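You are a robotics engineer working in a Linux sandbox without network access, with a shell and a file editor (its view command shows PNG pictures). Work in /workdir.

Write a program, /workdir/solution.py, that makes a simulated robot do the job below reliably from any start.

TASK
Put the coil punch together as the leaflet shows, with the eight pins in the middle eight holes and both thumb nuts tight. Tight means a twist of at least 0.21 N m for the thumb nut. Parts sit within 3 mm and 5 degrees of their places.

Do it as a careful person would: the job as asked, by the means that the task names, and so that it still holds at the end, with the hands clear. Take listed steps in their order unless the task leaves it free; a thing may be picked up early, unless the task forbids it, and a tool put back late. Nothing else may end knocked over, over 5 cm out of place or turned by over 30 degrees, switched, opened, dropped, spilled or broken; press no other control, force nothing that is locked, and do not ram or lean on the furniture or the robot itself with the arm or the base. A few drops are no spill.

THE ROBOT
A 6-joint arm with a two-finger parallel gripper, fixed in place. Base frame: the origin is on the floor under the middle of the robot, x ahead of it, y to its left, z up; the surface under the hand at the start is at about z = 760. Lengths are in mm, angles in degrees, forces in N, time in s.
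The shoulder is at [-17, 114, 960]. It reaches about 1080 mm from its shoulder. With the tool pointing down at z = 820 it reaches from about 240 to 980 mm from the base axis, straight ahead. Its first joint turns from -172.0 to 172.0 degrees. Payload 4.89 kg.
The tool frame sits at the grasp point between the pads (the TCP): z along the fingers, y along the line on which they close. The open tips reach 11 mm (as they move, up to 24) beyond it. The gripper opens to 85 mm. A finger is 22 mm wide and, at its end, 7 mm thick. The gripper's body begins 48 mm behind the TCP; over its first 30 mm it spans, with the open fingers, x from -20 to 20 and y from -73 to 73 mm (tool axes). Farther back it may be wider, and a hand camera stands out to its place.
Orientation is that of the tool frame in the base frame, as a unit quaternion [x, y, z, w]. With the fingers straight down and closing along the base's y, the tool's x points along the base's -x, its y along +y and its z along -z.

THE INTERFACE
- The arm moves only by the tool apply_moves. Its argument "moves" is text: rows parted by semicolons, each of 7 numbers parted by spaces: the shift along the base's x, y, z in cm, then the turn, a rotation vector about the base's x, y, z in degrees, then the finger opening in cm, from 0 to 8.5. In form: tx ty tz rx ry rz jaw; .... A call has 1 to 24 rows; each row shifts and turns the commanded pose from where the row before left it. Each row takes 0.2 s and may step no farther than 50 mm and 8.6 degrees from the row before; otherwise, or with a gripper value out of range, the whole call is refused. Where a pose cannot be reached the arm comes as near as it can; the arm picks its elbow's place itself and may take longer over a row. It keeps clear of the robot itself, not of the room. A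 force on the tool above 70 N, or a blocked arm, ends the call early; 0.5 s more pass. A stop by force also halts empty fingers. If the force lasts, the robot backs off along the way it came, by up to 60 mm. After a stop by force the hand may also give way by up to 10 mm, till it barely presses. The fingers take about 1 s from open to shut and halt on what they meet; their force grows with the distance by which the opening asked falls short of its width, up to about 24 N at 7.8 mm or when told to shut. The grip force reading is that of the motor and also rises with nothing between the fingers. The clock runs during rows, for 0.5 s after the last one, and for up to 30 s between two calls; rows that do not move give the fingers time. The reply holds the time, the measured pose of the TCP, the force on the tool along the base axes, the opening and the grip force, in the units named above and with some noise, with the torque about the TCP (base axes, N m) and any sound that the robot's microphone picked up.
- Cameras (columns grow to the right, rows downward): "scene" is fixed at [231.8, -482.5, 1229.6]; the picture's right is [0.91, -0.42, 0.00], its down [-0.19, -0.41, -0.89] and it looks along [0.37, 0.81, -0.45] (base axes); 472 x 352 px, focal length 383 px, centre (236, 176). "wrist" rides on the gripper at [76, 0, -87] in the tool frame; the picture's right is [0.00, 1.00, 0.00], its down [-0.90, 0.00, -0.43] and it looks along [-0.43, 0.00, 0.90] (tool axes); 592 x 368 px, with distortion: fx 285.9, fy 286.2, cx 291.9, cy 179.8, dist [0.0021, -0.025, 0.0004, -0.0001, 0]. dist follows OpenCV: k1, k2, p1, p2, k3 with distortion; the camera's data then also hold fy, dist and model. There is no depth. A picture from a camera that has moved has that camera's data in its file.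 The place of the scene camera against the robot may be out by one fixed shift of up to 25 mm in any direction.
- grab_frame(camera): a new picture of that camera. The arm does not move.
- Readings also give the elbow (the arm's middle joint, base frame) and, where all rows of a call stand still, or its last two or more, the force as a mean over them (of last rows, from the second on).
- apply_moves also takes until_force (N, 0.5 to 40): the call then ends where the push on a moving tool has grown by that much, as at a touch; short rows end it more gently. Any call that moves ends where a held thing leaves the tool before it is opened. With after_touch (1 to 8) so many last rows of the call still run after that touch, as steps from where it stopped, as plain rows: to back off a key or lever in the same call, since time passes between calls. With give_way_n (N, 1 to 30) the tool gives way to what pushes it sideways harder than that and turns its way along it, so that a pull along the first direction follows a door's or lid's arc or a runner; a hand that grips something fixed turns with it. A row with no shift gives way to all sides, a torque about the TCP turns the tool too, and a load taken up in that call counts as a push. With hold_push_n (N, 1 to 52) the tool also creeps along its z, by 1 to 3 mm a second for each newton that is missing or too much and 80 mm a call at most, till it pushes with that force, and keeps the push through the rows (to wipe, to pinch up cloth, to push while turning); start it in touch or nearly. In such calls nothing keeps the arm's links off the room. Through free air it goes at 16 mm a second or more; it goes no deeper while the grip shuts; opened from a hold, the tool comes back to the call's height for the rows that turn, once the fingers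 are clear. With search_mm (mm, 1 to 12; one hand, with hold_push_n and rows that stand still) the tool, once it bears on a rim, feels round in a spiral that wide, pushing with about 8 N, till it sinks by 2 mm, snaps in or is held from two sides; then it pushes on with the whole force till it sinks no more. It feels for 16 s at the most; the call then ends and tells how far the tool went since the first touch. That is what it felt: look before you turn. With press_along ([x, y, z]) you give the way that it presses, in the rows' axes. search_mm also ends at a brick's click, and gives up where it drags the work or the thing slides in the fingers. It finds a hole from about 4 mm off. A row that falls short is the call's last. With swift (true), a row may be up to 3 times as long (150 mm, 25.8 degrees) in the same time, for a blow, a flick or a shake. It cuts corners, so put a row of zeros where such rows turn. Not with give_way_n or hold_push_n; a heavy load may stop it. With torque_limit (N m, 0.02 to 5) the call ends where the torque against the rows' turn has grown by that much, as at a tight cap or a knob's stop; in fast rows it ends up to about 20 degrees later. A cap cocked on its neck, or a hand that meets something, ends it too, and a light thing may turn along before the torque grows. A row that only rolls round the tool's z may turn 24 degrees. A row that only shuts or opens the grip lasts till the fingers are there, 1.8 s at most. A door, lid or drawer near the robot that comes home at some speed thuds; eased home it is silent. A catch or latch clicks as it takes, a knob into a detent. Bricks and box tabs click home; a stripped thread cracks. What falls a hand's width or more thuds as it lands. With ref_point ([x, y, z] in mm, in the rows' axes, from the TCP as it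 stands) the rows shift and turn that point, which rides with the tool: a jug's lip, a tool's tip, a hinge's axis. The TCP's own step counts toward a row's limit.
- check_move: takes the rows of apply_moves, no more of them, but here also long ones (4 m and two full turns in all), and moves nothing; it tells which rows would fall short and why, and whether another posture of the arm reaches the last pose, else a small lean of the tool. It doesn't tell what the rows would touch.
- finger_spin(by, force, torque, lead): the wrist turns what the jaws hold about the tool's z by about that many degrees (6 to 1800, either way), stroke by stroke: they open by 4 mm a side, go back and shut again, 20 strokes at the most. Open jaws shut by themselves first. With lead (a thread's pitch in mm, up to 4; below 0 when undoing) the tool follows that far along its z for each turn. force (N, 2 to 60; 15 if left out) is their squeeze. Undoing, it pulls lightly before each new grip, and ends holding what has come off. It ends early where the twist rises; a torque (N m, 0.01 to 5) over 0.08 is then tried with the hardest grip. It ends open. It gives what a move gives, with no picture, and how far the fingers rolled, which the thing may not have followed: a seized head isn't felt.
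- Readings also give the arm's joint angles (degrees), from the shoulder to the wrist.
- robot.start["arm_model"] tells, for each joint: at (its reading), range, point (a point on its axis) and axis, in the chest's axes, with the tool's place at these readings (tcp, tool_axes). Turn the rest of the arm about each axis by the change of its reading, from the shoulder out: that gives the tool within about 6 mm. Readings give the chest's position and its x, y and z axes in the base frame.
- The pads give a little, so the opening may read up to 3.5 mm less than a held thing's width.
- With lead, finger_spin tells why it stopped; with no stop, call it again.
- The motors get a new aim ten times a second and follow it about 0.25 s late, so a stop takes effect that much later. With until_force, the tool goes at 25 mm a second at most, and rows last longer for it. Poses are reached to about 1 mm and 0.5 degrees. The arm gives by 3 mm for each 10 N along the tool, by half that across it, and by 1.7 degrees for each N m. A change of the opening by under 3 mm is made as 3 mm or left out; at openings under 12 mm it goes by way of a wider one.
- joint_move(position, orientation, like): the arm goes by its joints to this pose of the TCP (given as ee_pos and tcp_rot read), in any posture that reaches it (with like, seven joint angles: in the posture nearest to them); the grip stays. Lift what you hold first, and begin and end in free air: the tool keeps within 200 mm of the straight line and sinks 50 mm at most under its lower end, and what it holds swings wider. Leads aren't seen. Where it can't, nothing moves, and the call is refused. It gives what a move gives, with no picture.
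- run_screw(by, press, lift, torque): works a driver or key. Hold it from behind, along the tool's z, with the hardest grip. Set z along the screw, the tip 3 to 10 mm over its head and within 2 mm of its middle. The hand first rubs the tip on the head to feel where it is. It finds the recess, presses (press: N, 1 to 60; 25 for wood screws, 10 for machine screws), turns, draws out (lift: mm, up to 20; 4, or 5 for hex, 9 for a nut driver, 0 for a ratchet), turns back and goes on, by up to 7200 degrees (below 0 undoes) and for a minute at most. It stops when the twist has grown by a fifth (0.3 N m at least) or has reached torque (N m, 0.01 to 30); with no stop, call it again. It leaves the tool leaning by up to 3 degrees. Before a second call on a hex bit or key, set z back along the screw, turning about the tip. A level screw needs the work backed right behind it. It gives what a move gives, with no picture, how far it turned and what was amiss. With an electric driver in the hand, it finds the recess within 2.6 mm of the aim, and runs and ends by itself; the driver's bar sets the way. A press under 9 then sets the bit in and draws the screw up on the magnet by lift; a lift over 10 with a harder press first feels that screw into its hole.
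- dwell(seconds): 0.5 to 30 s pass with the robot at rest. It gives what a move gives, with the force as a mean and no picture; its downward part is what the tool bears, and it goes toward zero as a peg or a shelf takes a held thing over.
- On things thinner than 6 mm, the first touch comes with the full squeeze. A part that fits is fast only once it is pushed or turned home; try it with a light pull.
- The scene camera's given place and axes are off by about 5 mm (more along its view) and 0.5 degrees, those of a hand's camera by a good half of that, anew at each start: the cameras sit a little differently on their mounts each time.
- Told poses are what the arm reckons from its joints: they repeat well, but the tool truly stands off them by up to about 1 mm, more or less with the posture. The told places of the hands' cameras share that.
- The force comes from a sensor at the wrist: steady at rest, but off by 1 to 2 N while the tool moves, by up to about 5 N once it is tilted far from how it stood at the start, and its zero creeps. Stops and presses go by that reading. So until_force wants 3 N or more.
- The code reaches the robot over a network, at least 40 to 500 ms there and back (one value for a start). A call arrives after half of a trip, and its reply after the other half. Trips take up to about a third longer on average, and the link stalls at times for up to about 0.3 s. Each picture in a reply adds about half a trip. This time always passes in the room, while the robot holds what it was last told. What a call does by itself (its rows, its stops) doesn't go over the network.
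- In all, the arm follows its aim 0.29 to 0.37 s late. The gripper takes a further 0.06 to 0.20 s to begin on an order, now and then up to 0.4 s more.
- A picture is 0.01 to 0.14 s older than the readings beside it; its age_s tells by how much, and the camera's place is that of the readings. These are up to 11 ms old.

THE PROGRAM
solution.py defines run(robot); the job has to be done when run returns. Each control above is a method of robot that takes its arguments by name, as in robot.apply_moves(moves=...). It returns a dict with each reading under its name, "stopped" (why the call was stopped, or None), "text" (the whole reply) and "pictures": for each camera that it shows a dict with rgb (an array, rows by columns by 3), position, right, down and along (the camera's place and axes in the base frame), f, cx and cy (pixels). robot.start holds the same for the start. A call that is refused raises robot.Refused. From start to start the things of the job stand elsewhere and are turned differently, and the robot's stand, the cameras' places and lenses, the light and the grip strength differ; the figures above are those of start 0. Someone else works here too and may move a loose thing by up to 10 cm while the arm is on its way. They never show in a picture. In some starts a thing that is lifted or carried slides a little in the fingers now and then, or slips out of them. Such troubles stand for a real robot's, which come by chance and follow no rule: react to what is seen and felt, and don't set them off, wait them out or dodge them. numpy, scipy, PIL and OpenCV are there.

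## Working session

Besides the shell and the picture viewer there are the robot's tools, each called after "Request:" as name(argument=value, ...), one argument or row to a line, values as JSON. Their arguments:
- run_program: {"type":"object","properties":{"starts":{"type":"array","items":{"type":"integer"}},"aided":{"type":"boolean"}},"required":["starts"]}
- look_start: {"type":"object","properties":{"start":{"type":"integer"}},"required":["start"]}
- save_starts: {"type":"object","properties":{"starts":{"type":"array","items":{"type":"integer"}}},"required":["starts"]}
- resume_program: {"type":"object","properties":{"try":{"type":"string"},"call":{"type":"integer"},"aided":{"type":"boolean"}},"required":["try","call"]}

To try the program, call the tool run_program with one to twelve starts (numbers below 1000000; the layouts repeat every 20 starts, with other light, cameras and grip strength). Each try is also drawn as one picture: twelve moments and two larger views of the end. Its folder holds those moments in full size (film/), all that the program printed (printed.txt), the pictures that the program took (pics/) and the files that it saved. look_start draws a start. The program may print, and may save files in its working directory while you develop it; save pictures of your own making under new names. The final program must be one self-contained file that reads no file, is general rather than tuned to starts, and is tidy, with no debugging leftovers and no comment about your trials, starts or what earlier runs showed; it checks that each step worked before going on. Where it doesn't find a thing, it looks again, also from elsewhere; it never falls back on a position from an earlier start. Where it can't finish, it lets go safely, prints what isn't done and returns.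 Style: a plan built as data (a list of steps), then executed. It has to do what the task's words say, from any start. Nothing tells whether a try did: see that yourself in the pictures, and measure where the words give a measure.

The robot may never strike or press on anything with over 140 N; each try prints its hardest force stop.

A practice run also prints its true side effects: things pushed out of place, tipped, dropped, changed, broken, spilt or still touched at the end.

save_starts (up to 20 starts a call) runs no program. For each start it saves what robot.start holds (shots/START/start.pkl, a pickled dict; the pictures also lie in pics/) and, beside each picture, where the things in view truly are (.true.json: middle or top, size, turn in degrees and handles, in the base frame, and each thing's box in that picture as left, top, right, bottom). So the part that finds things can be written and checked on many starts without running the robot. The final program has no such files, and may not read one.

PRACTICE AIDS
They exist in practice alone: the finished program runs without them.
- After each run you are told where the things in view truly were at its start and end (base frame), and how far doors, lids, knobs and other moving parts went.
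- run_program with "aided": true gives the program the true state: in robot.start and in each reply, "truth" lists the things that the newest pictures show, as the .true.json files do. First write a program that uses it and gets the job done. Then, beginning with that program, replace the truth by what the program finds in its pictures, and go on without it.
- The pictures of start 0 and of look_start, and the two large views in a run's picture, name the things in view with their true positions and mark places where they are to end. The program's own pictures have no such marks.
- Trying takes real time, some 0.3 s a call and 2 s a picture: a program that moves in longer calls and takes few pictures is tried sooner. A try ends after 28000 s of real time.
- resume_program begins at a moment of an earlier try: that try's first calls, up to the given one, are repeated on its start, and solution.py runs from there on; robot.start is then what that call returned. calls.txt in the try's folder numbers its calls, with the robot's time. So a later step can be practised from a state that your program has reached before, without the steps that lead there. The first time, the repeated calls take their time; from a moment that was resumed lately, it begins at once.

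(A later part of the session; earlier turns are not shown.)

```bash
cd /workdir && ls && md5sum final_060.py solution.py && wc -l src/*.py && diff -r /tmp/src_061 src | head -300
```

```text
__pycache__
build.sh
core.py
dev_chaos.py
dev_drop.py
dev_log.py
dev_skip.py
dev_survey.py
dev_x.py
dev_x1.py
dev_x2.py
devlib.py
e1.py
ed.py
ev
final_060.py
g1.py
g1b.py
g2.py
g3.py
geo.py
geofit.py
layouts.pkl
lg
lib0.py
mont.py
p1.pkl
pics
plan.py
res.sh
runs
sheet.py
shots
show.py
sim.py
solution.py
src
start0
t1.py
t2.py
t_a.py
t_b.py
t_bat.py
t_c.py
t_cov.py
t_dbg.py
t_end.py
t_fb.py
t_find.py
t_fl.py
t_h.py
t_leaf.py
t_mem.py
t_ph.py
t_pinz.py
t_post.py
t_rk.py
t_room.py
t_rp.py
t_s.py
t_s2.py
t_sw.py
t_tq.py
t_up.py
t_wu.py
t_x.py
t_x2.py
t_x3.py
v
4a3d3af7a2a920a1facb9547b7e84f11  final_060.py
86583f47bba0ee1572345d03991664c6  solution.py
   104 src/a_head.py
   299 src/b_shapes.py
   344 src/c_view.py
   128 src/d1_find.py
   174 src/d2_hunt.py
   175 src/e_arm.py
   238 src/f_bench.py
   534 src/g_hand.py
   355 src/h_work.py
  2351 total
diff -r /tmp/src_061/f_bench.py src/f_bench.py
214a215
>     + grips(51, 0, [(0, 0), (0, -5), (0, 5)], (90, -90), (-10, 10), room=10, cost=20, lying=LYING[PIN])
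218c219,222
< RAKING_GRIPS = grips(0, 0, yaws=ROUND, leans=(0, 25, 45), room=0)
---
> 
> # The shut fingers, with a point of their end face at the origin. At 11 mm from its middle lies its lowest edge.
> RAKING_GRIPS = [Grip(pose(yaw=yaw) @ DOWN @ turn(y=lean) @ pose(off, 0, -fingertip(0)), 0, 0, lean / 2 + abs(off - 4))
>                 for lean, off, yaw in product((0, 12, 25, 45), (0, 6, -6, 11), ROUND)]
diff -r /tmp/src_061/g_hand.py src/g_hand.py
18a19,38
> def poses_behind(thing, way):
>     """The (tool pose, grip) options just behind a small thing, from which the shut fingers would push it that way."""
>     skin, ahead = thing.skin, way / np.linalg.norm(way)
>     tree, fingers = cKDTree(skin), hand_skin(0)[hand_skin(0)[:, 2] > -20]
>     for grip in RAKING_GRIPS:
>         T = pose(*thing.middle[:2, 3], skin[:, 2].min() + 1.5 - apply(grip.tool, fingers)[:, 2].min()) @ grip.tool
>         x, y, z = apply(inv(T), skin).T
>         if ((abs(x) < 8) & (abs(y) < 5) & (z < fingertip(0) - 2.5)).any():
>             while gap(tree, fingers, [T], 6) < 5:
>                 T = shifted(T, -3 * ahead)
>             yield T, grip
> 
> 
> def poses_upon(thing, spot):
>     """The (tool pose, grip) options in which the shut fingers bear on that spot, well above what the thing lies on."""
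>     options = [(pose(*spot) @ grip.tool, grip) for grip in RAKING_GRIPS]
>     floor = thing.skin[:, 2].min()
>     return [(T, grip) for T, grip in options if apply(T, (-11, 0, fingertip(0)))[2] > floor + 4.5]
> 
> 
28a49
>         self.rakes = []                                 # from where things have been raked, and which way
428,444c449,461
<     def raking_pose(self, thing, way, obstacles):
<         """The tool's pose with the shut fingers on a thing, as near its top as there is room, or None."""
<         top = raised(thing.middle, 40)[:3, 3]
<         for spot in thing.skin[np.argsort(np.linalg.norm(thing.skin - top, axis=1))[:120:5]]:
<             options = []
<             for grip in RAKING_GRIPS:
<                 goal = pose(*spot) @ grip.tool
<                 costs = [self.strain(shifted(goal, shift), LOOK, grip, obstacles) for shift in (0, way)]
<                 if None not in costs:
<                     options.append((sum(costs) + 3 * grip.cost, goal))
<             if options:
<                 return min(options, key=lambda option: option[0])[1]
<         return None
< 
<     def rake(self, thing):
<         """Draws a thing that no grip fits toward open ground, with the shut fingers pressed on it."""
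<         skin, obstacles = thing.skin, self.bench.obstacles(without=[thing])
---
>     def best_rake(self, options, way, obstacles):
>         """The cheapest of these (tool pose, grip) options from which the hand can go that way, or None."""
>         found = []
>         for T, grip in options:
>             ends = [T, shifted(T, way)]
>             if len(found) < 8 and gap(obstacles, hand_skin(0), [shifted(T, way / 2), *ends], 3) > 2:
>                 costs = [self.strain(end, LOOK, grip, obstacles) for end in ends]
>                 found += [(sum(costs) + grip.cost, T)] if None not in costs else []
>         return min(found, key=lambda option: option[0], default=(None, None))[1]
> 
>     def plan_rake(self, thing):
>         """The way to rake a thing, and the tool's pose at first: behind it if there is room, or else on it."""
>         skin, middle, obstacles = thing.skin, thing.middle[:3, 3], self.bench.obstacles(without=[thing])
446a464,466
>         def room(way):
>             return np.array([gap(beside, skin, [pose(*way * share)]) for share in (0, 0.2, 0.5, 1)])
> 
448,449c468,481
<             room = sum(gap(beside, skin, [pose(*way * share)]) for share in (0.2, 0.5, 1))
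<             return room - 0.3 * abs(np.hypot(*(thing.pose[:3, 3] + way)[:2]) - 680)
---
>             tried = sum(np.linalg.norm(spot - middle) < 12 and way @ old > 0.7 * RAKE ** 2 for spot, old in self.rakes)
>             return room(way).sum() - 0.3 * abs(np.hypot(*(middle + way)[:2]) - 680) - 100 * tried
> 
>         ways = sorted((pose(yaw=heading)[:3, 0] * RAKE for heading in ROUND), key=merit, reverse=True)
>         for way in ways[:11] if thing.kind.is_round else ():
>             if room(way).min() > min(room(way)[0], 4) - 1:
>                 goal = self.best_rake(poses_behind(thing, way), way, obstacles)
>                 if goal is not None:
>                     return way, goal
>         for spot in skin[np.argsort(np.linalg.norm(skin - middle - (0, 0, 40), axis=1))[:120:5]]:
>             goal = self.best_rake(poses_upon(thing, spot), ways[0], obstacles)
>             if goal is not None:
>                 return ways[0], raised(goal, -6)
>         raise Trouble(f"there is no grip for the {thing.kind.name}")
451,452c483,484
<         way = max((pose(yaw=heading)[:3, 0] * RAKE for heading in ROUND), key=merit)
<         goal = self.raking_pose(thing, way, obstacles)
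---
>     def rake(self, thing):
>         """Moves a thing that no grip fits toward open ground, with the shut fingers."""
454c486
<         if goal is None or any(thing in other.riders for other in self.bench.things):
---
>         if any(thing in other.riders for other in self.bench.things):
455a488,489
>         way, goal = self.plan_rake(thing)
>         self.rakes.append((thing.middle[:3, 3], way))
458,460c492,496
<         if self.arm.rise(10 - LOOK, step=3, until_force=4):
<             self.arm.rise(-16, step=1, until_force=4)
<         self.arm.move(shifted(self.arm.aim, way), step=3, hold_push_n=6, press_along=[0, 0, -1])
---
>         self.arm.settle(raised(goal, 35))
>         if self.arm.rise(-19, step=3, until_force=4) and self.arm.rise(-16, step=1, until_force=4):
>             self.arm.move(shifted(self.arm.aim, way), step=3, until_force=10)
>         else:
>             self.arm.move(shifted(self.arm.aim, way), step=3, hold_push_n=6, press_along=[0, 0, -1])
```

```bash
cd /workdir && cat src/g_hand.py
```

```text
# ---------------------------------------------------------------- looking, carrying, taking and letting go

OVERHEAD = TABLE + 360      # the hand passes over everything here, the leaflet too
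CARRY = TABLE + 150         # what is carried passes over the posts here
LOOK = 70.0                 # a part is measured from this far above its grip
RAKE = 45.0                 # a part that cannot be gripped is drawn this far
NEST_DROP = 17.0            # a pin that is put back is let go this far above the bottom of its nest
FEELERS = [(0, 0), (0, 0)] + [0.8 * pose(yaw=angle)[:2, 0] for angle in (0, 180, 60, 240, 120, 300)]


def overlook(point):
    """A tool pose from which the camera looks down at a point of the table."""
    radius, azimuth = np.hypot(*point), np.degrees(np.arctan2(point[1], point[0]))
    reach = np.clip(radius - 35, 380, 780)
    lean = max(0.0, np.degrees(np.arctan2(radius - reach + 76, 445)) - 14)
    return pose(yaw=azimuth) @ pose(reach, 0, OVERHEAD) @ DOWN @ turn(y=-0.8 * lean)


def poses_behind(thing, way):
    """The (tool pose, grip) options just behind a small thing, from which the shut fingers would push it that way."""
    skin, ahead = thing.skin, way / np.linalg.norm(way)
    tree, fingers = cKDTree(skin), hand_skin(0)[hand_skin(0)[:, 2] > -20]
    for grip in RAKING_GRIPS:
        T = pose(*thing.middle[:2, 3], skin[:, 2].min() + 1.5 - apply(grip.tool, fingers)[:, 2].min()) @ grip.tool
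        x, y, z = apply(inv(T), skin).T
        if ((abs(x) < 8) & (abs(y) < 5) & (z < fingertip(0) - 2.5)).any():
            while gap(tree, fingers, [T], 6) < 5:
                T = shifted(T, -3 * ahead)
            yield T, grip


def poses_upon(thing, spot):
    """The (tool pose, grip) options in which the shut fingers bear on that spot, well above what the thing lies on."""
    options = [(pose(*spot) @ grip.tool, grip) for grip in RAKING_GRIPS]
    floor = thing.skin[:, 2].min()
    return [(T, grip) for T, grip in options if apply(T, (-11, 0, fingertip(0)))[2] > floor + 4.5]


class Hand:
    """The arm at the bench."""

    def __init__(self, robot):
        self.arm = Arm(robot)
        self.chain = self.arm.chain
        self.bench = self.lost = None
        self.held = self.grip = self.hold = None        # `hold` is the held thing's pose in the tool's frame
        self.doubt = 0                                  # how far it may hang lower than that
        self.misses = []                                # tool poses at which the fingers got no hold
        self.rakes = []                                 # from where things have been raked, and which way

    # -- moving

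    def body(self):
        """Points on the hand and its load, in the tool's frame."""
        points = hand_skin(round(self.arm.jaw))
        return np.vstack([points, apply(self.hold, self.held.kind.skin)]) if self.held else points

    def ways(self, goal, points):
        """Waypoints to the goal: straight if it is near, else over the top and ever wider round the leaflet."""
        start = self.arm.aim
        if apart(start, goal) < 90 and angle_between(start, goal) < 30:
            yield [goal]
        for level in (CARRY, CARRY + 60, OVERHEAD - 60):
            ends = [self.chain.within_reach(raised(T, max(0.0, level - apply(T, points)[:, 2].min())))
                    for T in (start, goal)]
            yield ends + [goal]
            for detour in (70, 140, 220):
                inner = [self.chain.drawn_in(T, min(detour, max(0, np.hypot(*T[:2, 3]) - 450))) for T in ends]
                yield [ends[0], *inner, ends[1], goal]

    def travel(self, goal):
        points = self.body()[::2]
        obstacles = self.bench.obstacles(without=[self.held])
        margin = min(18.0, 0.8 * gap(obstacles, points, [self.arm.aim, goal]))
        for way in self.ways(goal, points) if gap(obstacles, points, [goal]) > 2.5 else ():
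            poses = self.chain.through(self.arm.aim, way)
            if (gap(obstacles, points, self.chain.through(self.arm.aim, way, 20)) >= margin
                    and self.chain.reaches(*poses[::2]) and self.arm.can_follow(poses)):
                arrived = self.arm.follow(poses, rest=1)
                self.check_hold()
                if not arrived:
                    raise Trouble(f"the arm stopped on its way ({self.arm.reply['stopped']})")
                return
        raise Trouble("there is no free way for the hand")

    def withdraw(self):
        """Draws the hand straight up into free air."""
        height = CARRY - apply(self.arm.aim, self.body())[:, 2].min()
        if height > 0:
            self.arm.move(self.chain.within_reach(raised(self.arm.aim, height)), step=8, until_force=30)
        self.check_hold()

    def strain(self, T, rise, grip, obstacles):
        """The cost of coming down to a pose from that far above, or None if it is out of reach or too tight."""
        skin, cant = hand_skin(round(grip.opening)), abs(T[2, 1])
        missed = sum(apart(T, miss) < 12 and abs(T[:3, 1] @ miss[:3, 1]) > 0.9 for miss in self.misses)
        if missed > 1 or cant > 0.5 or (apply(T, skin)[:, 2] < TABLE + np.where(skin[:, 2] < -20, 8, -1.2)).any():
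            return None
        low = self.chain.solve(T)
        high = None if low is None or abs(low[5]) > 157 else self.chain.solve(raised(T, rise))
        if high is None or self.chain.forward(low)[1][3:, 2].min() < TABLE + 85:
            return None
        room = gap(obstacles, skin, [raised(T, h) for h in (0, rise / 2, rise)])
        if room < 5 and headroom(obstacles, apply(T, skin)) < -1.2:
            return None
        posture = abs(low[5]) / 30 + max(0.0, 45 - high[2]) / 4 + abs(low[4] - 90) / 6
        return 150 / max(room, 4) + 30 * cant + 15 * missed + posture

    # -- looking

    def view(self):
        view = self.arm.view()
        if self.held:
            self.held.pose = view.tool @ self.hold
            view.load = copy(self.held)
        return view

    def chart(self, views, middle, half):
        return Map(views, np.subtract(middle, half), np.add(middle, half), self.bench.leaflet)

    def find_leaflet(self):
        self.arm.move(raised(self.arm.aim, OVERHEAD - self.arm.aim[2, 3]), jaw=85)
        views = []
        for azimuth in (12, -20, 40, -5, 25):
            self.arm.move(pose(yaw=azimuth) @ pose(460, 0, OVERHEAD) @ DOWN @ turn(y=-42), rest=1)
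            views.append(self.view())
            T, score = find_leaflet(views, pose(850, 100, TABLE, -90), (300, 750), 20, 26, 18)
            T, score = find_leaflet(views, T, (40, 30), 5, 10, 10)
            if score > 0.5 - 0.04 * len(views):
                self.bench = Bench(leaflet_thing(T))
                return
        raise Trouble("the leaflet is not to be seen")

    def overview(self, offset=(0, 0)):
        """Pictures of the whole table, which runs to both sides of the leaflet."""
        x, y = self.bench.leaflet.pose[:2, 3]
        views = []
        for i, side in enumerate((130, -130, -390, -650)):
            for ahead in (470, 720, 970)[::1 - 2 * (i % 2)]:
                if ahead < x or side < -150:
                    self.arm.move(overlook(np.add((ahead, y + side), offset)), rest=1)
                    views.append(self.view())
        return views

    def whole_table(self):
        return (725, self.bench.leaflet.pose[1, 3] - 185), (475, 665)

    def calibrate(self):
        """Looks at the base with the hand turned three ways and moved aside, to find the camera's true mount."""
        base = self.bench.base
        above = self.chain.within_reach(pose(*base.pose[:2, 3], TABLE + 250, self.chain.azimuth(base.pose)) @ DOWN)
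        above = self.chain.drawn_in(above, 30)
        views = []
        for T in (above @ pose(yaw=-90), above, raised(above @ pose(50, 40), 30), above @ pose(yaw=90)):
            self.travel(T)
            views.append(self.view())
        self.arm.mount, base.pose = calibrate(views, base.pose, self.arm.mount)

    def sight(self, thing, views, reach=12.0, swing=5.0):
        """Measures a thing near its known pose. Tells whether it is there."""
        fit = measure(views, thing.kind, thing.pose, reach, swing, self.bench.others(thing))
        there = fit.good(0.69 if thing.kind is BASE else 0.5)
        if there:
            thing.move_to(fit.pose)
        return there

    def look_round(self, point, level):
        """Views of a point of the table from three sides, with the hand at that level or as near it as is safe."""
        above = pose(*point, level, self.chain.azimuth(pose(*point))) @ DOWN
        obstacles, views = self.bench.obstacles(), []
        for yaw in (-100, 0, 100):
            stands = (self.chain.within_reach(self.chain.drawn_in(raised(above @ pose(yaw=yaw) @ pose(x=35), up), back))
                      for up, back in ((0, 0), (40, 0), (40, 50), (90, 60), (140, 80)))
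            for stand in stands:
                if gap(obstacles, self.body(), [stand]) > 25:
                    self.travel(stand)
                    views.append(self.view())
                    break
        return views

    def find_in_nest(self, pin):
        block = self.bench.all_of(BLOCK)[0]
        block.move_to(self.track_down(block))
        views = self.look_round(block.pose[:2, 3], CARRY + 20)
        self.sight(block, views)
        others = [thing for thing in self.bench.things if thing is not pin]
        for nest in self.bench.empty_nests():
            if refine(views, PIN, nest, (1, 1, 0.5, 1, 1, 0), others).good(0.6, 40):
                pin.pose = nest
                block.riders.append(pin)
                return True
        return False

    def search(self, thing):
        """Seeks a thing that is not where it was."""
        self.lost = thing
        if not self.held:
            self.arm.grip(85)
        self.bench.detach(thing)
        if not (thing.kind is PIN and self.find_in_nest(thing)):
            thing.move_to(self.track_down(thing))
        self.lost = None

    def track_down(self, thing):
        """The pose of a thing, sought round its last place first and then all over the table."""
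        kind, middle = thing.kind, thing.middle[:2, 3]
        known = [other for other in self.bench.things if other is not thing and other not in thing.riders]
        known.append(self.bench.leaflet)
        for nearby in (True, False):
            if nearby:
                views, window, height = self.look_round(middle, OVERHEAD), (middle, 190 + kind.radius), 140
            else:
                views, window = self.overview() + self.overview((-60, 110)), self.whole_table()
                height = 57 if kind is PIN else 36
            found = self.chart(views, *window).find(kind, known, like=thing) if kind in STOCK else []
            upright = [other.pose for other in found]
            if kind in MARKS:
                for guess in hunt(views, kind, known, *window, height, upright)[:3]:
                    likely = any(apart(guess.pose, T) < 10 for T in upright)
                    if self.confirm(thing, guess.pose, known, 0.48 if likely else 0.58):
                        return thing.pose
            elif upright:
                return upright[0]
        thing.pose = pose(*middle, TABLE)
        raise Trouble(f"the {kind.name} is not to be found")

    def confirm(self, thing, guess, known, support):
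        """Takes a close look at where a fallen thing seems to lie. Tells whether it is there."""
        kind, thing.pose = thing.kind, guess
        spot = thing.middle[:2, 3]
        views = self.look_round(spot, CARRY + 20)
        fits = hunt(views, kind, known, spot, kind.radius + 45, 140, [guess])
        if not (fits and fits[0].good(support)):
            return False
        thing.pose = squared_up(kind, fits[0].pose)
        self.bench.note_floor(self.chart(views, spot, kind.radius + 80))
        return True

    # -- taking and letting go

    def check_hold(self):
        if self.held and self.arm.opening < max(self.grip.width - 5, 0.8):
            thing, self.held = self.held, None
            thing.pose = self.arm.pose @ self.hold
            self.lost = thing
            raise Trouble(f"the {thing.kind.name} has slipped out of the fingers")

    def taking(self, kind, T, grip, obstacles):
        """The cheapest of the poses that are the same as this one for that grip, as (cost, pose), or None."""
        options = [(self.strain(T @ other @ grip.tool, LOOK, grip, obstacles), T @ other) for other in TURNS[kind]]
        return min((option for option in options if option[0] is not None), key=lambda option: option[0], default=None)

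    def choose(self, thing, options, obstacles):
        """The grip of the best (cost, grip) option that can be had where the thing lies, or None."""
        best = None
        for cost, grip in sorted(options, key=lambda option: option[0]):
            if best and cost > best[0] - 5:
                break
            take = self.taking(thing.kind, thing.pose, grip, obstacles)
            if take and (not best or cost + take[0] < best[0]):
                best = (cost + take[0], take[1], grip)
                if thing.kind.is_round:
                    break
        if best:
            thing.pose = best[1]
        return best and best[2]

    def approach(self, thing, grip):
        """Looks at a thing from above its grip. Tells whether it lies as the grip was chosen for."""
        before = thing.pose
        self.travel(raised(thing.pose @ grip.tool, LOOK))
        self.arm.grip(grip.opening)
        if not self.sight(thing, [self.view()]):
            self.search(thing)
            return False
        return thing.is_at(before, 8, 4)

    def close_on(self, thing, goal, grip, above=35.0):
        """Comes down round a thing and shuts the fingers on it, if they have got far enough past its top."""
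        self.arm.settle(raised(goal, above), across=0.4, height=0.6, heading=0.3)
        if self.arm.move(raised(self.arm.aim, 4 - above), step=3, until_force=6):
            self.arm.rise(-4, step=1, until_force=4)
        skin = apply(inv(self.arm.pose), thing.skin)
        overlap = fingertip(grip.opening) - skin[abs(skin[:, 0]) < 11, 2].min(initial=100)
        if (self.arm.pose - goal)[2, 3] < 2.2 or overlap > 7:
            self.arm.grip(0)
            if -4.5 < self.arm.opening - grip.width < 2.5:
                return
        self.misses.append(goal)
        self.lost = thing
        self.arm.grip(grip.opening)
        self.arm.move(raised(goal, LOOK))
        raise Trouble(f"the fingers did not get hold of the {thing.kind.name}")

    def take(self, thing, grip):
        self.close_on(thing, thing.pose @ grip.tool, grip)
        self.bench.detach(thing)
        self.held, self.grip, self.doubt = thing, grip, 0
        off = six_of(inv(self.arm.pose) @ thing.pose @ grip.tool)
        self.hold = motion(off * (1, 0, 1, 0, 1, 0)) @ inv(grip.tool)       # the pads centre and square it

    def lift(self, height=LOOK):
        free = self.arm.rise(min(height, 30), step=5, until_force=25)
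        if free and height > 30:
            self.arm.rise(height - 30)
        self.check_hold()
        if not free:
            raise Trouble(f"the {self.held.kind.name} is caught")

    def weigh_up(self, view):
        """Measures how the thing sits in the fingers, where it may have slid or swung."""
        view = copy(view)
        view.load = None
        kind, T = self.held.kind, view.tool @ self.hold
        pads = inv(self.hold) @ pose(z=fingertip(self.grip.width) - 6)
        yaw = 0.0 if kind.is_round else 0.5
        fit = refine([view], kind, T, (0.7, 0.7, 0.4, 0.4, 0.7, yaw), pivot=pads)
        sweeps = [(0, 0, 18, 0.82, 0.07) if kind.is_long else (0, 0, 18, 0.7, 0.13),     # long edges fit after a slide
                  (0, 8, 18, 0.7, 0.25 if kind.is_round else 0.13)] + [(14, 7, 6, 0.7, 0.13)] * (kind is TRAY)
        for lower, down, swing, enough, margin in sweeps:
            if not fit.good(enough):
                slid = sweep([view], kind, nudged(T, (0, 0, lower, 0, 0, 0), pads), (9, 0, down, 0, swing, 0),
                             pivot=pads)
                other = refine([view], kind, slid, (1, 0.7, 0.6 + down / 8, 0.4, 2, yaw), pivot=pads)
                if other.support > fit.support + margin and (kind is not TRAY or other.count > 0.9 * fit.count):
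                    fit, self.doubt = other, max(self.doubt, 6)
        if fit.good(0.45, 15):
            self.hold = inv(view.tool) @ fit.pose
        return fit.good(0.45, 15)

    def touched_at(self, level):
        """The held thing bears on that level. That tells its distance, which the camera judges least well."""
        ray = apply(self.arm.pose @ self.hold, (0, 0, 0)) - (self.arm.pose @ self.arm.mount)[:3, 3]
        miss = level - 0.4 - (self.arm.pose @ self.hold)[2, 3]
        if self.held.kind.is_round and 1.5 < abs(miss) < 12:
            self.hold = inv(self.arm.pose) @ shifted(self.arm.pose @ self.hold, ray * miss / ray[2])

    def let_go(self, rise=LOOK):
        thing, self.held = self.held, None
        thing.pose = self.arm.pose @ self.hold
        self.arm.grip(self.grip.opening)
        self.arm.move(self.chain.within_reach(raised(self.arm.aim, rise)), step=20, rest=1)

    def set_down(self, place):
        """Puts the held thing on the table."""
        thing = self.held
        if thing.kind is PIN and place[2, 3] > TABLE + NEST_DROP:
            return self.put_in_nest(place) or self.put_away(nests=False)
        self.travel(raised(place @ inv(self.hold), LOOK))
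        self.weigh_up(self.view())
        goal = place @ inv(self.hold)
        self.arm.move(raised(goal, LOOK), raised(goal, 55))
        if not self.arm.move(raised(goal, 4), step=4, until_force=6) and self.height_over(place) > 9 + self.doubt:
            self.doubt = min(self.doubt + 12, 30)
            self.lift()
            raise Trouble(f"something is in the way where the {thing.kind.name} was to be put down")
        self.arm.rise(-12 - self.doubt, step=1, until_force=3)
        self.let_go()
        thing.pose = place
        if not self.sight(thing, [self.view()]):
            self.search(thing)

    def put_in_nest(self, place):
        """Brings the tip of the held pin into a nest of the block, and lets it slide home. Tells whether it did."""
        pin, block = self.held, self.bench.all_of(BLOCK)[0]
        seat = inv(block.pose) @ place
        for offset in FEELERS:
            self.travel(raised(block.pose @ seat @ inv(self.hold), 45))
            view = self.view()
            self.weigh_up(view)
            self.sight(block, [view], 6)
            self.arm.settle(raised(block.pose @ seat @ pose(*offset) @ inv(self.hold), 11), self.hold[:3, 3], 0.3)
            if self.arm.rise(-14, step=1, until_force=4):
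                self.let_go()
                pin.pose = raised(block.pose @ seat, -NEST_DROP)
                block.riders.append(pin)
                return True
            self.touched_at(TABLE + 28)
            self.lift(30)
        return False

    def height_over(self, place):
        return (self.arm.pose @ self.hold)[2, 3] - place[2, 3]

    # -- moving things on the table

    def free_places(self, thing, kept_clear=()):
        """Places for a thing on bare cloth within easy reach, the best first. It swings round with the arm."""
        room = self.bench.room([other for other in self.bench.things if other is not thing] + list(kept_clear))
        spots = np.unique(np.round(self.bench.bare / 20) * 20, axis=0)
        spare = room(spots) - thing.kind.radius
        reach = np.linalg.norm(spots - self.chain.points[0, :2], axis=1)
        cost = np.linalg.norm(spots - thing.pose[:2, 3], axis=1) - 5 * np.minimum(spare, 70)
        usable = (spare > 20) & (reach > 380 + thing.kind.radius) & (reach < 860 - thing.kind.radius)
        places = []
        for spot in spots[usable][np.argsort(cost[usable])]:
            place = pose(*spot, TABLE)
            if len(places) < 8 and all(apart(place, other) > 50 for other in places):
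                swing = self.chain.azimuth(place) - self.chain.azimuth(thing.pose)
                places.append(place @ pose(yaw=yaw_of(thing.pose) + swing))
        return places

    def havens(self, thing, nests=True):
        """Places from which a part is easier to take: upright ones first, then those that lead to standing it up."""
        kind, free = thing.kind, self.free_places(thing)
        if kind is not PIN:
            yield from (place @ pose(yaw=yaw) for place in free for yaw in ((0,) if kind.is_round else (35, -35, 0)))
        elif nests:
            yield from (raised(nest, NEST_DROP) for nest in self.bench.empty_nests())
        if kind in LYING:
            obstacles = self.bench.obstacles(without=[thing])
            for lift, place, yaw in product((0, 6), free, (180, 120, 240, 70, 290)):
                T = pose(*place[:3, 3], self.chain.azimuth(place) + yaw) @ LYING[kind]
                if self.taking(kind, T, RIGHTING[kind][0], obstacles):
                    yield raised(T, lift)
            yield from (place @ kind.tipped(180) if kind is NUT else place for place in free)
        if kind.is_long:
            yield from (place @ kind.tipped(roll=roll) for roll in (45, -45, 62, -62) for place in free)

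    def put_away(self, nests=True):
        """Puts whatever the fingers hold on a free place."""
        thing = self.held
        thing.pose = self.arm.pose @ self.hold
        obstacles = self.bench.obstacles(without=[thing])
        for place in self.havens(thing, nests):
            put = self.taking(thing.kind, place, self.grip, obstacles)
            if put:
                return self.set_down(put[1])
        raise Trouble(f"there is no place for the {thing.kind.name}")

    def carry(self, thing, places):
        """Moves a thing to the first of these places that the hand can serve, if it still lies where it did."""
        kind, obstacles = thing.kind, self.bench.obstacles(without=[thing])
        takes = [(take[0] + grip.cost, take[1], grip) for grip in MOVING_GRIPS[kind]
                 for take in [self.taking(kind, thing.pose, grip, obstacles)] if take]
        takes.sort(key=lambda take: take[0])
        for place in places if takes else ():
            for _, turned, grip in takes:
                put = self.taking(kind, place, grip, obstacles)
                if put:
                    thing.pose = turned
                    if self.approach(thing, grip):
                        self.take(thing, grip)
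                        self.lift()
                        self.set_down(put[1])
                    return
        self.rake(thing)

    def best_rake(self, options, way, obstacles):
        """The cheapest of these (tool pose, grip) options from which the hand can go that way, or None."""
        found = []
        for T, grip in options:
            ends = [T, shifted(T, way)]
            if len(found) < 8 and gap(obstacles, hand_skin(0), [shifted(T, way / 2), *ends], 3) > 2:
                costs = [self.strain(end, LOOK, grip, obstacles) for end in ends]
                found += [(sum(costs) + grip.cost, T)] if None not in costs else []
        return min(found, key=lambda option: option[0], default=(None, None))[1]

    def plan_rake(self, thing):
        """The way to rake a thing, and the tool's pose at first: behind it if there is room, or else on it."""
        skin, middle, obstacles = thing.skin, thing.middle[:3, 3], self.bench.obstacles(without=[thing])
        beside = cKDTree(obstacles.data[obstacles.data[:, 2] > skin[:, 2].min() + 2.5])

        def room(way):
            return np.array([gap(beside, skin, [pose(*way * share)]) for share in (0, 0.2, 0.5, 1)])

        def merit(way):
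            tried = sum(np.linalg.norm(spot - middle) < 12 and way @ old > 0.7 * RAKE ** 2 for spot, old in self.rakes)
            return room(way).sum() - 0.3 * abs(np.hypot(*(middle + way)[:2]) - 680) - 100 * tried

        ways = sorted((pose(yaw=heading)[:3, 0] * RAKE for heading in ROUND), key=merit, reverse=True)
        for way in ways[:11] if thing.kind.is_round else ():
            if room(way).min() > min(room(way)[0], 4) - 1:
                goal = self.best_rake(poses_behind(thing, way), way, obstacles)
                if goal is not None:
                    return way, goal
        for spot in skin[np.argsort(np.linalg.norm(skin - middle - (0, 0, 40), axis=1))[:120:5]]:
            goal = self.best_rake(poses_upon(thing, spot), ways[0], obstacles)
            if goal is not None:
                return ways[0], raised(goal, -6)
        raise Trouble(f"there is no grip for the {thing.kind.name}")

    def rake(self, thing):
        """Moves a thing that no grip fits toward open ground, with the shut fingers."""
        self.lost = thing
        if any(thing in other.riders for other in self.bench.things):
            raise Trouble(f"there is no grip for the {thing.kind.name}")
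        way, goal = self.plan_rake(thing)
        self.rakes.append((thing.middle[:3, 3], way))
        self.travel(raised(goal, LOOK))
        self.arm.grip(0)
        self.arm.settle(raised(goal, 35))
        if self.arm.rise(-19, step=3, until_force=4) and self.arm.rise(-16, step=1, until_force=4):
            self.arm.move(shifted(self.arm.aim, way), step=3, until_force=10)
        else:
            self.arm.move(shifted(self.arm.aim, way), step=3, hold_push_n=6, press_along=[0, 0, -1])
        self.arm.move(raised(self.arm.pose, LOOK), step=20)
        self.search(thing)

    def post_grip(self, T, post, shift, obstacles):
        """The tool's pose for pulling on a post of the base at this pose, or None. The pads face the pull."""
        at = pose(*apply(T, (post, ROW, 0)), np.degrees(np.arctan2(shift[1], shift[0])) - 90)
        options = []
        for grip in POST_GRIPS:
            costs = [self.strain(shifted(at @ grip.tool, way), 90, grip, obstacles) for way in (0, shift)]
            if None not in costs:
                options.append((sum(costs), at @ grip.tool))
        return min(options, key=lambda option: option[0], default=(None, None))[1]

    def drag(self, post, shift):
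        """Pulls the base along the table by a post, if it still stands where it did."""
        base, grip = self.bench.base, POST_GRIPS[0]
        before, obstacles = base.pose, self.bench.obstacles(without=[base])
        goal = self.post_grip(before, post, shift, obstacles)
        if goal is None:
            raise Trouble("there is no room for the hand at the post")
        self.travel(raised(goal, 90))
        self.arm.grip(grip.opening)
        if not self.sight(base, [self.view()]):
            self.search(base)
        goal = self.post_grip(base.pose, post, shift, obstacles)
        if goal is None or not base.is_at(before, 8, 4):
            return
        self.close_on(base, goal, grip, 80)
        start = self.arm.pose
        self.arm.rise(5, step=1, until_force=25)        # it slides more smoothly with some of its weight taken
        self.arm.move(shifted(self.arm.aim, shift), step=4, until_force=25)
        self.arm.move(shifted(self.arm.pose, -shift / np.linalg.norm(shift)), rest=1)
        base.move_to(dragged(base.pose, post, (self.arm.pose - start)[:3, 3] * (1, 1, 0) + 1e-3)[-1])
        self.arm.grip(grip.opening)
        self.arm.rise(90, step=20)
        self.search(base)
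```

```bash
cd /workdir && cat src/f_bench.py t_rp.py t_rk.py res.sh build.sh
```

```text
# ---------------------------------------------------------------- the bench

STOCK = {BASE: 1, TRAY: 1, BLOCK: 1, CARRIER: 1, STRIPPER: 1, BAR: 1, STOP: 1, NUT: 2, SPRING: 2}


class Bench:
    """What is known of the table: the leaflet, the things of the job, bare cloth and foreign things."""

    def __init__(self, leaflet):
        self.leaflet, self.things = leaflet, []
        self.bare, self.foreign = np.zeros((0, 2)), np.zeros((0, 2))

    def all_of(self, *kinds):
        return [thing for thing in self.things if thing.kind in kinds]

    @property
    def base(self):
        return self.all_of(BASE)[0]

    def loose(self, *kinds):
        return [thing for thing in self.all_of(*kinds) if thing not in self.base.riders]

    def others(self, thing):
        """The things that may hide a part of this one."""
        return [other for other in self.things * (thing.kind is not STUD)
                if other is not thing and apart(other.pose, thing.pose) < other.kind.radius + thing.kind.radius + 80]

    def add(self, thing):
        self.things.append(thing)
        if thing.kind is BLOCK:
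            thing.riders = [Thing(PIN, thing.pose @ pose(x, y, 4)) for x, y in NESTS]
            self.things += thing.riders

    def empty_nests(self):
        block = self.all_of(BLOCK)[0]
        nests = [block.pose @ pose(x, y, 4) for x, y in NESTS]
        return [nest for nest in nests if all(apart(nest, pin.pose) > 10 for pin in block.riders)]

    def detach(self, thing):
        for other in self.things:
            other.riders = [rider for rider in other.riders if rider is not thing]

    def take_stock(self, chart):
        """Adds the things that are still missing, and tells whether all are there now."""
        for kind, count in STOCK.items():
            missing = count - len(self.all_of(kind))
            for thing in chart.find(kind, self.things, missing) if missing else ():
                self.add(thing)
        return all(len(self.all_of(kind)) == count for kind, count in STOCK.items())

    def note_floor(self, chart):
        bare, foreign, seen = chart.floor(self.things)
        if len(seen):
            fresh = cKDTree(seen)
            self.bare, self.foreign = (np.vstack([old[fresh.query(old)[0] > 3], new])
                                       for old, new in ((self.bare, bare), (self.foreign, foreign)))

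    def obstacles(self, without=()):
        points = [thing.skin for thing in self.things + [self.leaflet] if thing not in without]
        points += [np.c_[self.foreign, np.full(len(self.foreign), TABLE + z)] for z in (4, 12, 20)]
        return cKDTree(np.vstack(points), balanced_tree=False)

    def room(self, things):
        """A function that tells how far points are from these things, from foreign ones and from the cloth's edge."""
        low, high, cell = self.bare.min(0) - 60, self.bare.max(0) + 60, 4.0
        shape = tuple(((high - low) / cell).astype(int) + 1)

        def cells(points):
            return tuple(np.moveaxis(np.clip(np.rint((points[..., :2] - low) / cell), 0, np.array(shape) - 1), -1, 0)
                         .astype(int))

        free = np.zeros(shape, bool)
        free[cells(self.bare)] = True
        free = ndimage.binary_closing(free, iterations=5)
        for points in [self.foreign, self.leaflet.skin] + [thing.skin for thing in things]:
            free[cells(points)] = False
        distance = cell * ndimage.distance_transform_edt(free)
        return lambda points: distance[cells(points)]


def gap(obstacles, points, poses, most=30.0):
    """How near these points of the tool's frame come to an obstacle, at any of the poses."""
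    moved = np.vstack([apply(T, points) for T in poses])
    return min(most, obstacles.query(moved, distance_upper_bound=most)[0].min())


def headroom(obstacles, points):
    """How far these points are above the obstacles right under them."""
    low = points[points[:, 2] < points[:, 2].min() + 130]
    near = obstacles.data[obstacles.query_ball_point(low.mean(0), 220)]
    pairs = cKDTree(low[:, :2]).sparse_distance_matrix(cKDTree(near[:, :2]), 3.6, output_type="ndarray")
    return (low[pairs["i"], 2] - near[pairs["j"], 2]).min(initial=30)


# ---------------------------------------------------------------- room for the tray

FRONT = pose(y=-133)        # where the tray stands, in the base's frame, before it is slid in
CORRIDOR = Kind("way of the tray", [Box(both(74), (-190, -70), (0, 1)), Box(both(26), (-220, -190), (0, 1))])
SLEDGE = Kind("underside of the base", [Box(both(125), both(65), (0, 1))])
DRAG_RADIUS = 105.0         # how far from its middle the friction under the base acts


def dragged(T, post, shift):
    """The poses through which the base goes while one of its posts is pulled along."""
    poses, count = [T], int(np.ceil(np.linalg.norm(shift) / 15))
    step = np.asarray(shift) / count
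    for _ in range(count):
        T = poses[-1]
        x, y, _ = lever = T[:3, :3] @ (post, ROW, 0)
        swing = np.degrees((x * step[1] - y * step[0]) / (DRAG_RADIUS ** 2 + lever @ lever))
        poses.append(pose(*T[:3, 3] + lever + step, yaw_of(T) + swing) @ pose(-post, -ROW))
    return poses


def drag_plans(start, room):
    """Series of pulls on the base that leave room before its slot, as (cost, pulls, poses passed)."""
    rim = SLEDGE.footprint[(abs(SLEDGE.footprint[:, :2]) > (117, 57)).any(1)]
    least = np.minimum(room(apply(start, rim)) - 4, 20)
    plans = [(0.0, [], [start])]
    for wanted in (12, 28, 28):
        yield sorted((plan for plan in plans if room(apply(plan[2][-1], CORRIDOR.footprint)).min() >= wanted),
                     key=lambda plan: plan[0])
        longer = []
        for cost, pulls, passed in plans:
            for post, heading in grid(POSTS, np.arange(0, 360, 30)):
                for length in (30, 60, 100, 150):
                    shift = pose(yaw=heading)[:3, 0] * length
                    poses = dragged(passed[-1], post, shift)
                    if any((room(apply(T, rim)) < least).any() for T in poses):
                        break
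                    longer.append((cost + length, pulls + [(post, shift)], passed + poses))
        plans = longer


# ---------------------------------------------------------------- grips

@dataclass(eq=False)
class Grip:
    tool: np.ndarray        # the tool's pose in the part's frame
    width: float
    opening: float          # before taking and after letting go
    cost: float


def grips(width, tips, spots=((0, 0),), yaws=(0, 180), leans=(0,), room=12.0, cost=0.0, cants=(0,), lying=SAME):
    """Grips with the fingertips at that height, for a part that lies so. At yaw 0 the fingers close along y.

    A lean turns the hand about that line; a cant tilts the line itself.
    """
    found = []
    for (x, y), yaw, lean, cant in product(spots, yaws, leans, cants):
        height = tips + 5 + 11 * np.sin(np.radians(abs(lean))) + (width + room) / 2 * np.sin(np.radians(abs(cant)))
        tool = pose(x, y, height, yaw) @ DOWN @ turn(x=cant) @ turn(y=lean) @ pose(z=5 - fingertip(width))
        found.append(Grip(inv(lying) @ tool, width, width + room, cost + abs(lean) / 5 + abs(cant)))
    return found


def edge_grips(kind, thickness, height):
    """Grips by the faces of a slab that stands on either long edge; its middle is at that height of the part."""
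    return [grip for T in (kind.tipped(roll=90), kind.tipped(roll=-90))
            for grip in grips(thickness, 15, [apply(T, (x, 0, height))[:2] for x, _ in MIDDLE], cants=(0, *CANTS),
                              lying=T)]


def turns(yaws, reversible=None):
    flips = [SAME] + ([nudged(SAME, (0, 0, 0, 180, 0, 0), reversible.middle)] if reversible else [])
    return [flip @ pose(yaw=yaw) for flip in flips for yaw in yaws]


ROUND = tuple(range(0, 360, 20))
LEANS = (0, -15, 15, -30, 30, -45, 45, -60, 60)
CANTS = (-10, 10, -20, 20)
HANDLE, MIDDLE, ASIDE = [(0, -72.5)], [(0, 0), (-20, 0), (20, 0)], [(0, 0), (0, -9), (0, 9)]
ALONG = MIDDLE + [(x, 0) for x in (-45, 45, -70, 70)]

# For each part: the turns that leave it the same, and the grips to fit it with.
TURNS = {TRAY: [SAME], STOP: turns((0, 180), STOP), STRIPPER: [SAME], CARRIER: [SAME], BAR: turns((0, 180)),
         SPRING: turns(ROUND, SPRING), NUT: turns(ROUND), PIN: turns(ROUND)}
GRIPS = {TRAY: grips(13, 9, HANDLE, (-90,), room=16) + grips(13, 9, HANDLE, (90,), room=16, cost=15),
         STOP: grips(20, 5, yaws=(90, -90)),
         STRIPPER: grips(34, -1) + grips(34, 1.2, cost=10), CARRIER: grips(34, 1.2),
         BAR: grips(28, 8, [(25, 0)], (180,)) + grips(28, 8, [(-25, 0)], (0,)) + grips(28, 8, cost=10),
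         SPRING: grips(18, 13, yaws=ROUND[::2]), NUT: grips(30, 3, yaws=ROUND[::2]),
         PIN: grips(11, 42.5, [(3, 0)], (180,)) + grips(11, 42.5, [(3, 0)], (0,), cost=5)}

# How a small part lies on its side, and the leaning grips with which it can be stood up from there.
LYING = {PIN: PIN.tipped(86.5), SPRING: SPRING.tipped(90), STOP: STOP.tipped(90), NUT: NUT.tipped(90)}
RIGHTING = {PIN: grips(11, 0.5, [(17.5, 0)], (180,), (-15, -20), room=9, lying=LYING[PIN]),
            SPRING: grips(17, 1, [(2, 0)], (180,), (-30,), lying=LYING[SPRING]),
            STOP: grips(56, 1, [(4, 0)], (180,), (-30,), lying=LYING[STOP]),
            NUT: grips(30, 3, [(5, 0)], (180,), (-30,), lying=LYING[NUT])}

# The grips that merely move a part.
MOVING_GRIPS = {
    TRAY: grips(13, 9, HANDLE, (90, -90), LEANS, room=16)
    + grips(3, 7, [(73, 0), (-73, 0), (73, 35), (-73, 35), (73, -35), (-73, -35)], (90, -90), LEANS, 18, 8)
    + grips(3, 7, [(0, 55), (50, 55), (-50, 55), (45, -55), (-45, -55)], (0, 180), LEANS, 18, 8),
    STOP: grips(20, 5, yaws=(90, -90), leans=LEANS) + grips(56, 5, leans=LEANS, cost=6) + RIGHTING[STOP]
    + grips(56, 5, [(-6, 0), (6, 0)], cost=9) + grips(56, 5, [(-6, 0), (6, 0)], cost=9, lying=LYING[STOP])
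    + grips(20, 8, [(0, 0), (0, -18), (0, 18)], (90, -90), LEANS[:5], cost=6, lying=LYING[STOP]),
    STRIPPER: grips(34, 1.2, MIDDLE, leans=LEANS) + grips(34, -7, MIDDLE, leans=LEANS, cants=CANTS)
    + grips(34, 1.2, ALONG[3:], leans=LEANS[:5], cost=15),
    CARRIER: grips(34, 1.2, MIDDLE, leans=LEANS) + grips(34, -3, MIDDLE, leans=LEANS, cants=CANTS)
    + grips(34, 1.2, ALONG[3:], leans=LEANS[:5], cost=15) + edge_grips(CARRIER, 12, 6),
    BAR: grips(28, 8, MIDDLE, leans=LEANS) + grips(28, 2, MIDDLE, leans=LEANS, cants=CANTS)
    + grips(28, 8, ALONG[3:], leans=LEANS[:5], cost=15) + edge_grips(BAR, 10, 16),
    SPRING: grips(18, 7, yaws=(0,), leans=LEANS) + grips(18, 7, [(-7, 0), (7, 0)], (0,), cost=9) + RIGHTING[SPRING]
    + grips(17, 2, leans=LEANS[:5], room=9, lying=LYING[SPRING])
    + grips(25, 2, ASIDE, (90, -90), room=9, cost=5, lying=LYING[SPRING]),
    NUT: grips(30, 3, yaws=(0,), leans=LEANS) + RIGHTING[NUT] + grips(30, 5, leans=LEANS[:5], lying=LYING[NUT])
    + grips(30, 1, [(-2, 0)], (180,), (-30,), lying=NUT.tipped(180)) + grips(30, 2, yaws=(0,), lying=NUT.tipped(180)),
    PIN: RIGHTING[PIN] + grips(11, 0.5, [(17.5, 0), (25, 0)], room=8, cost=4, lying=LYING[PIN])
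    + grips(6, 0.5, [(0, 0), (-15, 0), (-25, 0)], room=8, cost=8, lying=LYING[PIN])
    + grips(51, 0.3, ASIDE, (90, -90), room=10, cost=15, lying=LYING[PIN])
    + grips(51, 0, [(0, 0), (0, -5), (0, 5)], (90, -90), (-10, 10), room=10, cost=20, lying=LYING[PIN])
    + grips(11, -5, [(19, 0)], leans=LEANS[3:], room=9, lying=LYING[PIN])
    + grips(6, -6, [(0, 0), (-16, 0)], leans=LEANS[3:], room=9, cost=4, lying=LYING[PIN])}
POST_GRIPS = grips(8, 57, room=24)

# The shut fingers, with a point of their end face at the origin. At 11 mm from its middle lies its lowest edge.
RAKING_GRIPS = [Grip(pose(yaw=yaw) @ DOWN @ turn(y=lean) @ pose(off, 0, -fingertip(0)), 0, 0, lean / 2 + abs(off - 4))
                for lean, off, yaw in product((0, 12, 25, 45), (0, 6, -6, 11), ROUND)]


def squared_up(kind, T):
    """A fitted pose, made exact where the thing rests flat on the table or the deck. Round things have x downward."""
    if kind.is_round:
        T = T @ pose(yaw=np.degrees(np.arctan2(-T[2, 1], -T[2, 0])))
    restings = [SAME, LYING.get(kind, SAME), NUT.tipped(180) if kind is NUT else SAME]
    ground, resting = min(((T @ same @ inv(resting), resting) for resting in restings for same in TURNS[kind]),
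                          key=lambda pair: round(tilt_of(pair[0])))
    if tilt_of(ground) > (2.5 if kind.is_long else 4.5 if kind is TRAY else 9):
        return T
    x, y, z = ground[:3, 3]
    level = min(np.add(TABLE, (*kind.rests, DECK)), key=lambda level: abs(level - z))
    return pose(x, y, level if abs(level - z) < 3.5 else z, yaw_of(ground)) @ resting


from sim import *
import cProfile,pstats
f,_=fitter('061_start147',343); b=f.bench
th=[t for t in b.all_of(PIN) if tilt_of(t.pose)>50][0]; obs=b.obstacles(without=[th])
pr=cProfile.Profile(); pr.enable(); way,goal=f.plan_rake(th); pr.disable()
print(inv(b.base.pose)[:3,:3]@way,(inv(b.base.pose)@goal@pose(z=fingertip(0)))[:3,3],180-tilt_of(goal),(inv(b.base.pose)@goal)[:3,0],(inv(b.base.pose)@th.middle)[:3,3])
pstats.Stats(pr).sort_stats('cumtime').print_stats(7)
from sim import *
import collections
rng=np.random.default_rng(int(sys.argv[2]))
def states(run):
    out={}
    for f in sorted(glob.glob(f'/workdir/runs/{run}/s*.pkl')):
        i,d=pickle.load(open(f,'rb'))
        if d and i<len(PLAN) and i not in out and not d['held']: out[i]=int(f[-8:-4])
    return out
runs=[d.split('/')[-1] for d in sorted(glob.glob('/workdir/runs/05[579]*')) if len(glob.glob(d+'/s*.pkl'))>17]
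REST={SPRING:[SAME,SPRING.tipped(90),SPRING.tipped(90)],NUT:[SAME,NUT.tipped(180),NUT.tipped(180)],PIN:[PIN.tipped(86.5)]}
tot=collections.Counter()
for n in range(int(sys.argv[1])):
    run=runs[rng.integers(len(runs))]; S=states(run); i=int(rng.choice([4,5,7,9,11,13,14,16,17])); kind=PLAN[i].kind
    f,_=fitter(run,S[i]); b=f.bench
    th=min(b.loose(kind),key=lambda p:apart(p.pose,b.base.pose)); b.detach(th)
    obs=b.obstacles(without=[th]); room=b.room([]); base=cKDTree(np.vstack([t.skin for t in b.things if t.kind in (BASE,BLOCK,TRAY) and t is not th]))
    while 1:
        T=b.base.pose@pose(rng.uniform(-330,330),rng.uniform(-250,250),0,rng.uniform(0,360))@REST[kind][rng.integers(len(REST[kind]))]
        sk=apply(T,kind.skin); g=obs.query(sk)[0].min()
        if 1.5<g<10 and base.query(sk)[0].min()<10 and not solid_at([t for t in b.things if t is not th],sk,0).any() and room(sk).min()>0: break
    th.pose=squared_up(kind,T); msg=[]; t=time.time(); rel=inv(b.base.pose)@th.middle
    for k in range(5):
        gs=[g for g in MOVING_GRIPS[kind] if f.taking(kind,th.pose,g,obs)]
        if gs: msg.append('grip%d'%gs[0].width); break
        try: way,goal=f.plan_rake(th)
        except Trouble: msg.append('NONE'); break
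        top=gap(cKDTree(th.skin),hand_skin(0),[goal])<4.5
        msg.append('%s l%.0f'%('top' if top else 'push',180-tilt_of(goal)))
        f.rakes.append((th.middle[:3,3],way)); th.pose=shifted(th.pose,way*.8)
    tot[kind.name,msg[0].split()[0][:4],len(msg)]+=1
    if len(msg)>1 or msg[0]=='NONE': print(run[4:],i,kind.name,rel[:2,3].round(),'y%.0f t%.0f gap %.0f'%(yaw_of(rel),tilt_of(T),g),msg,'%.0fs'%(time.time()-t),flush=True)
print(sorted(tot.items()))
#!/bin/sh
# res.sh RUN CALL [last step] [extra tail]
set -e; cd /workdir; echo "raise SystemExit" > solution.py; python - "$@" <<'PY'
import sys,glob,base64
f=glob.glob(f'/workdir/runs/{sys.argv[1]}*/s{int(sys.argv[2]):04d}.pkl')[0]
open('/tmp/res_tail.py','w').write(f"\nresume({base64.b64encode(open(f,'rb').read())!r},{sys.argv[3] if len(sys.argv)>3 else None})\n"); print(f.split('/')[3])
PY
./build.sh dev_log.py /tmp/res_tail.py $4
#!/bin/sh
cd /workdir; cat src/*.py > core.py; cat core.py $@ > solution.py
```

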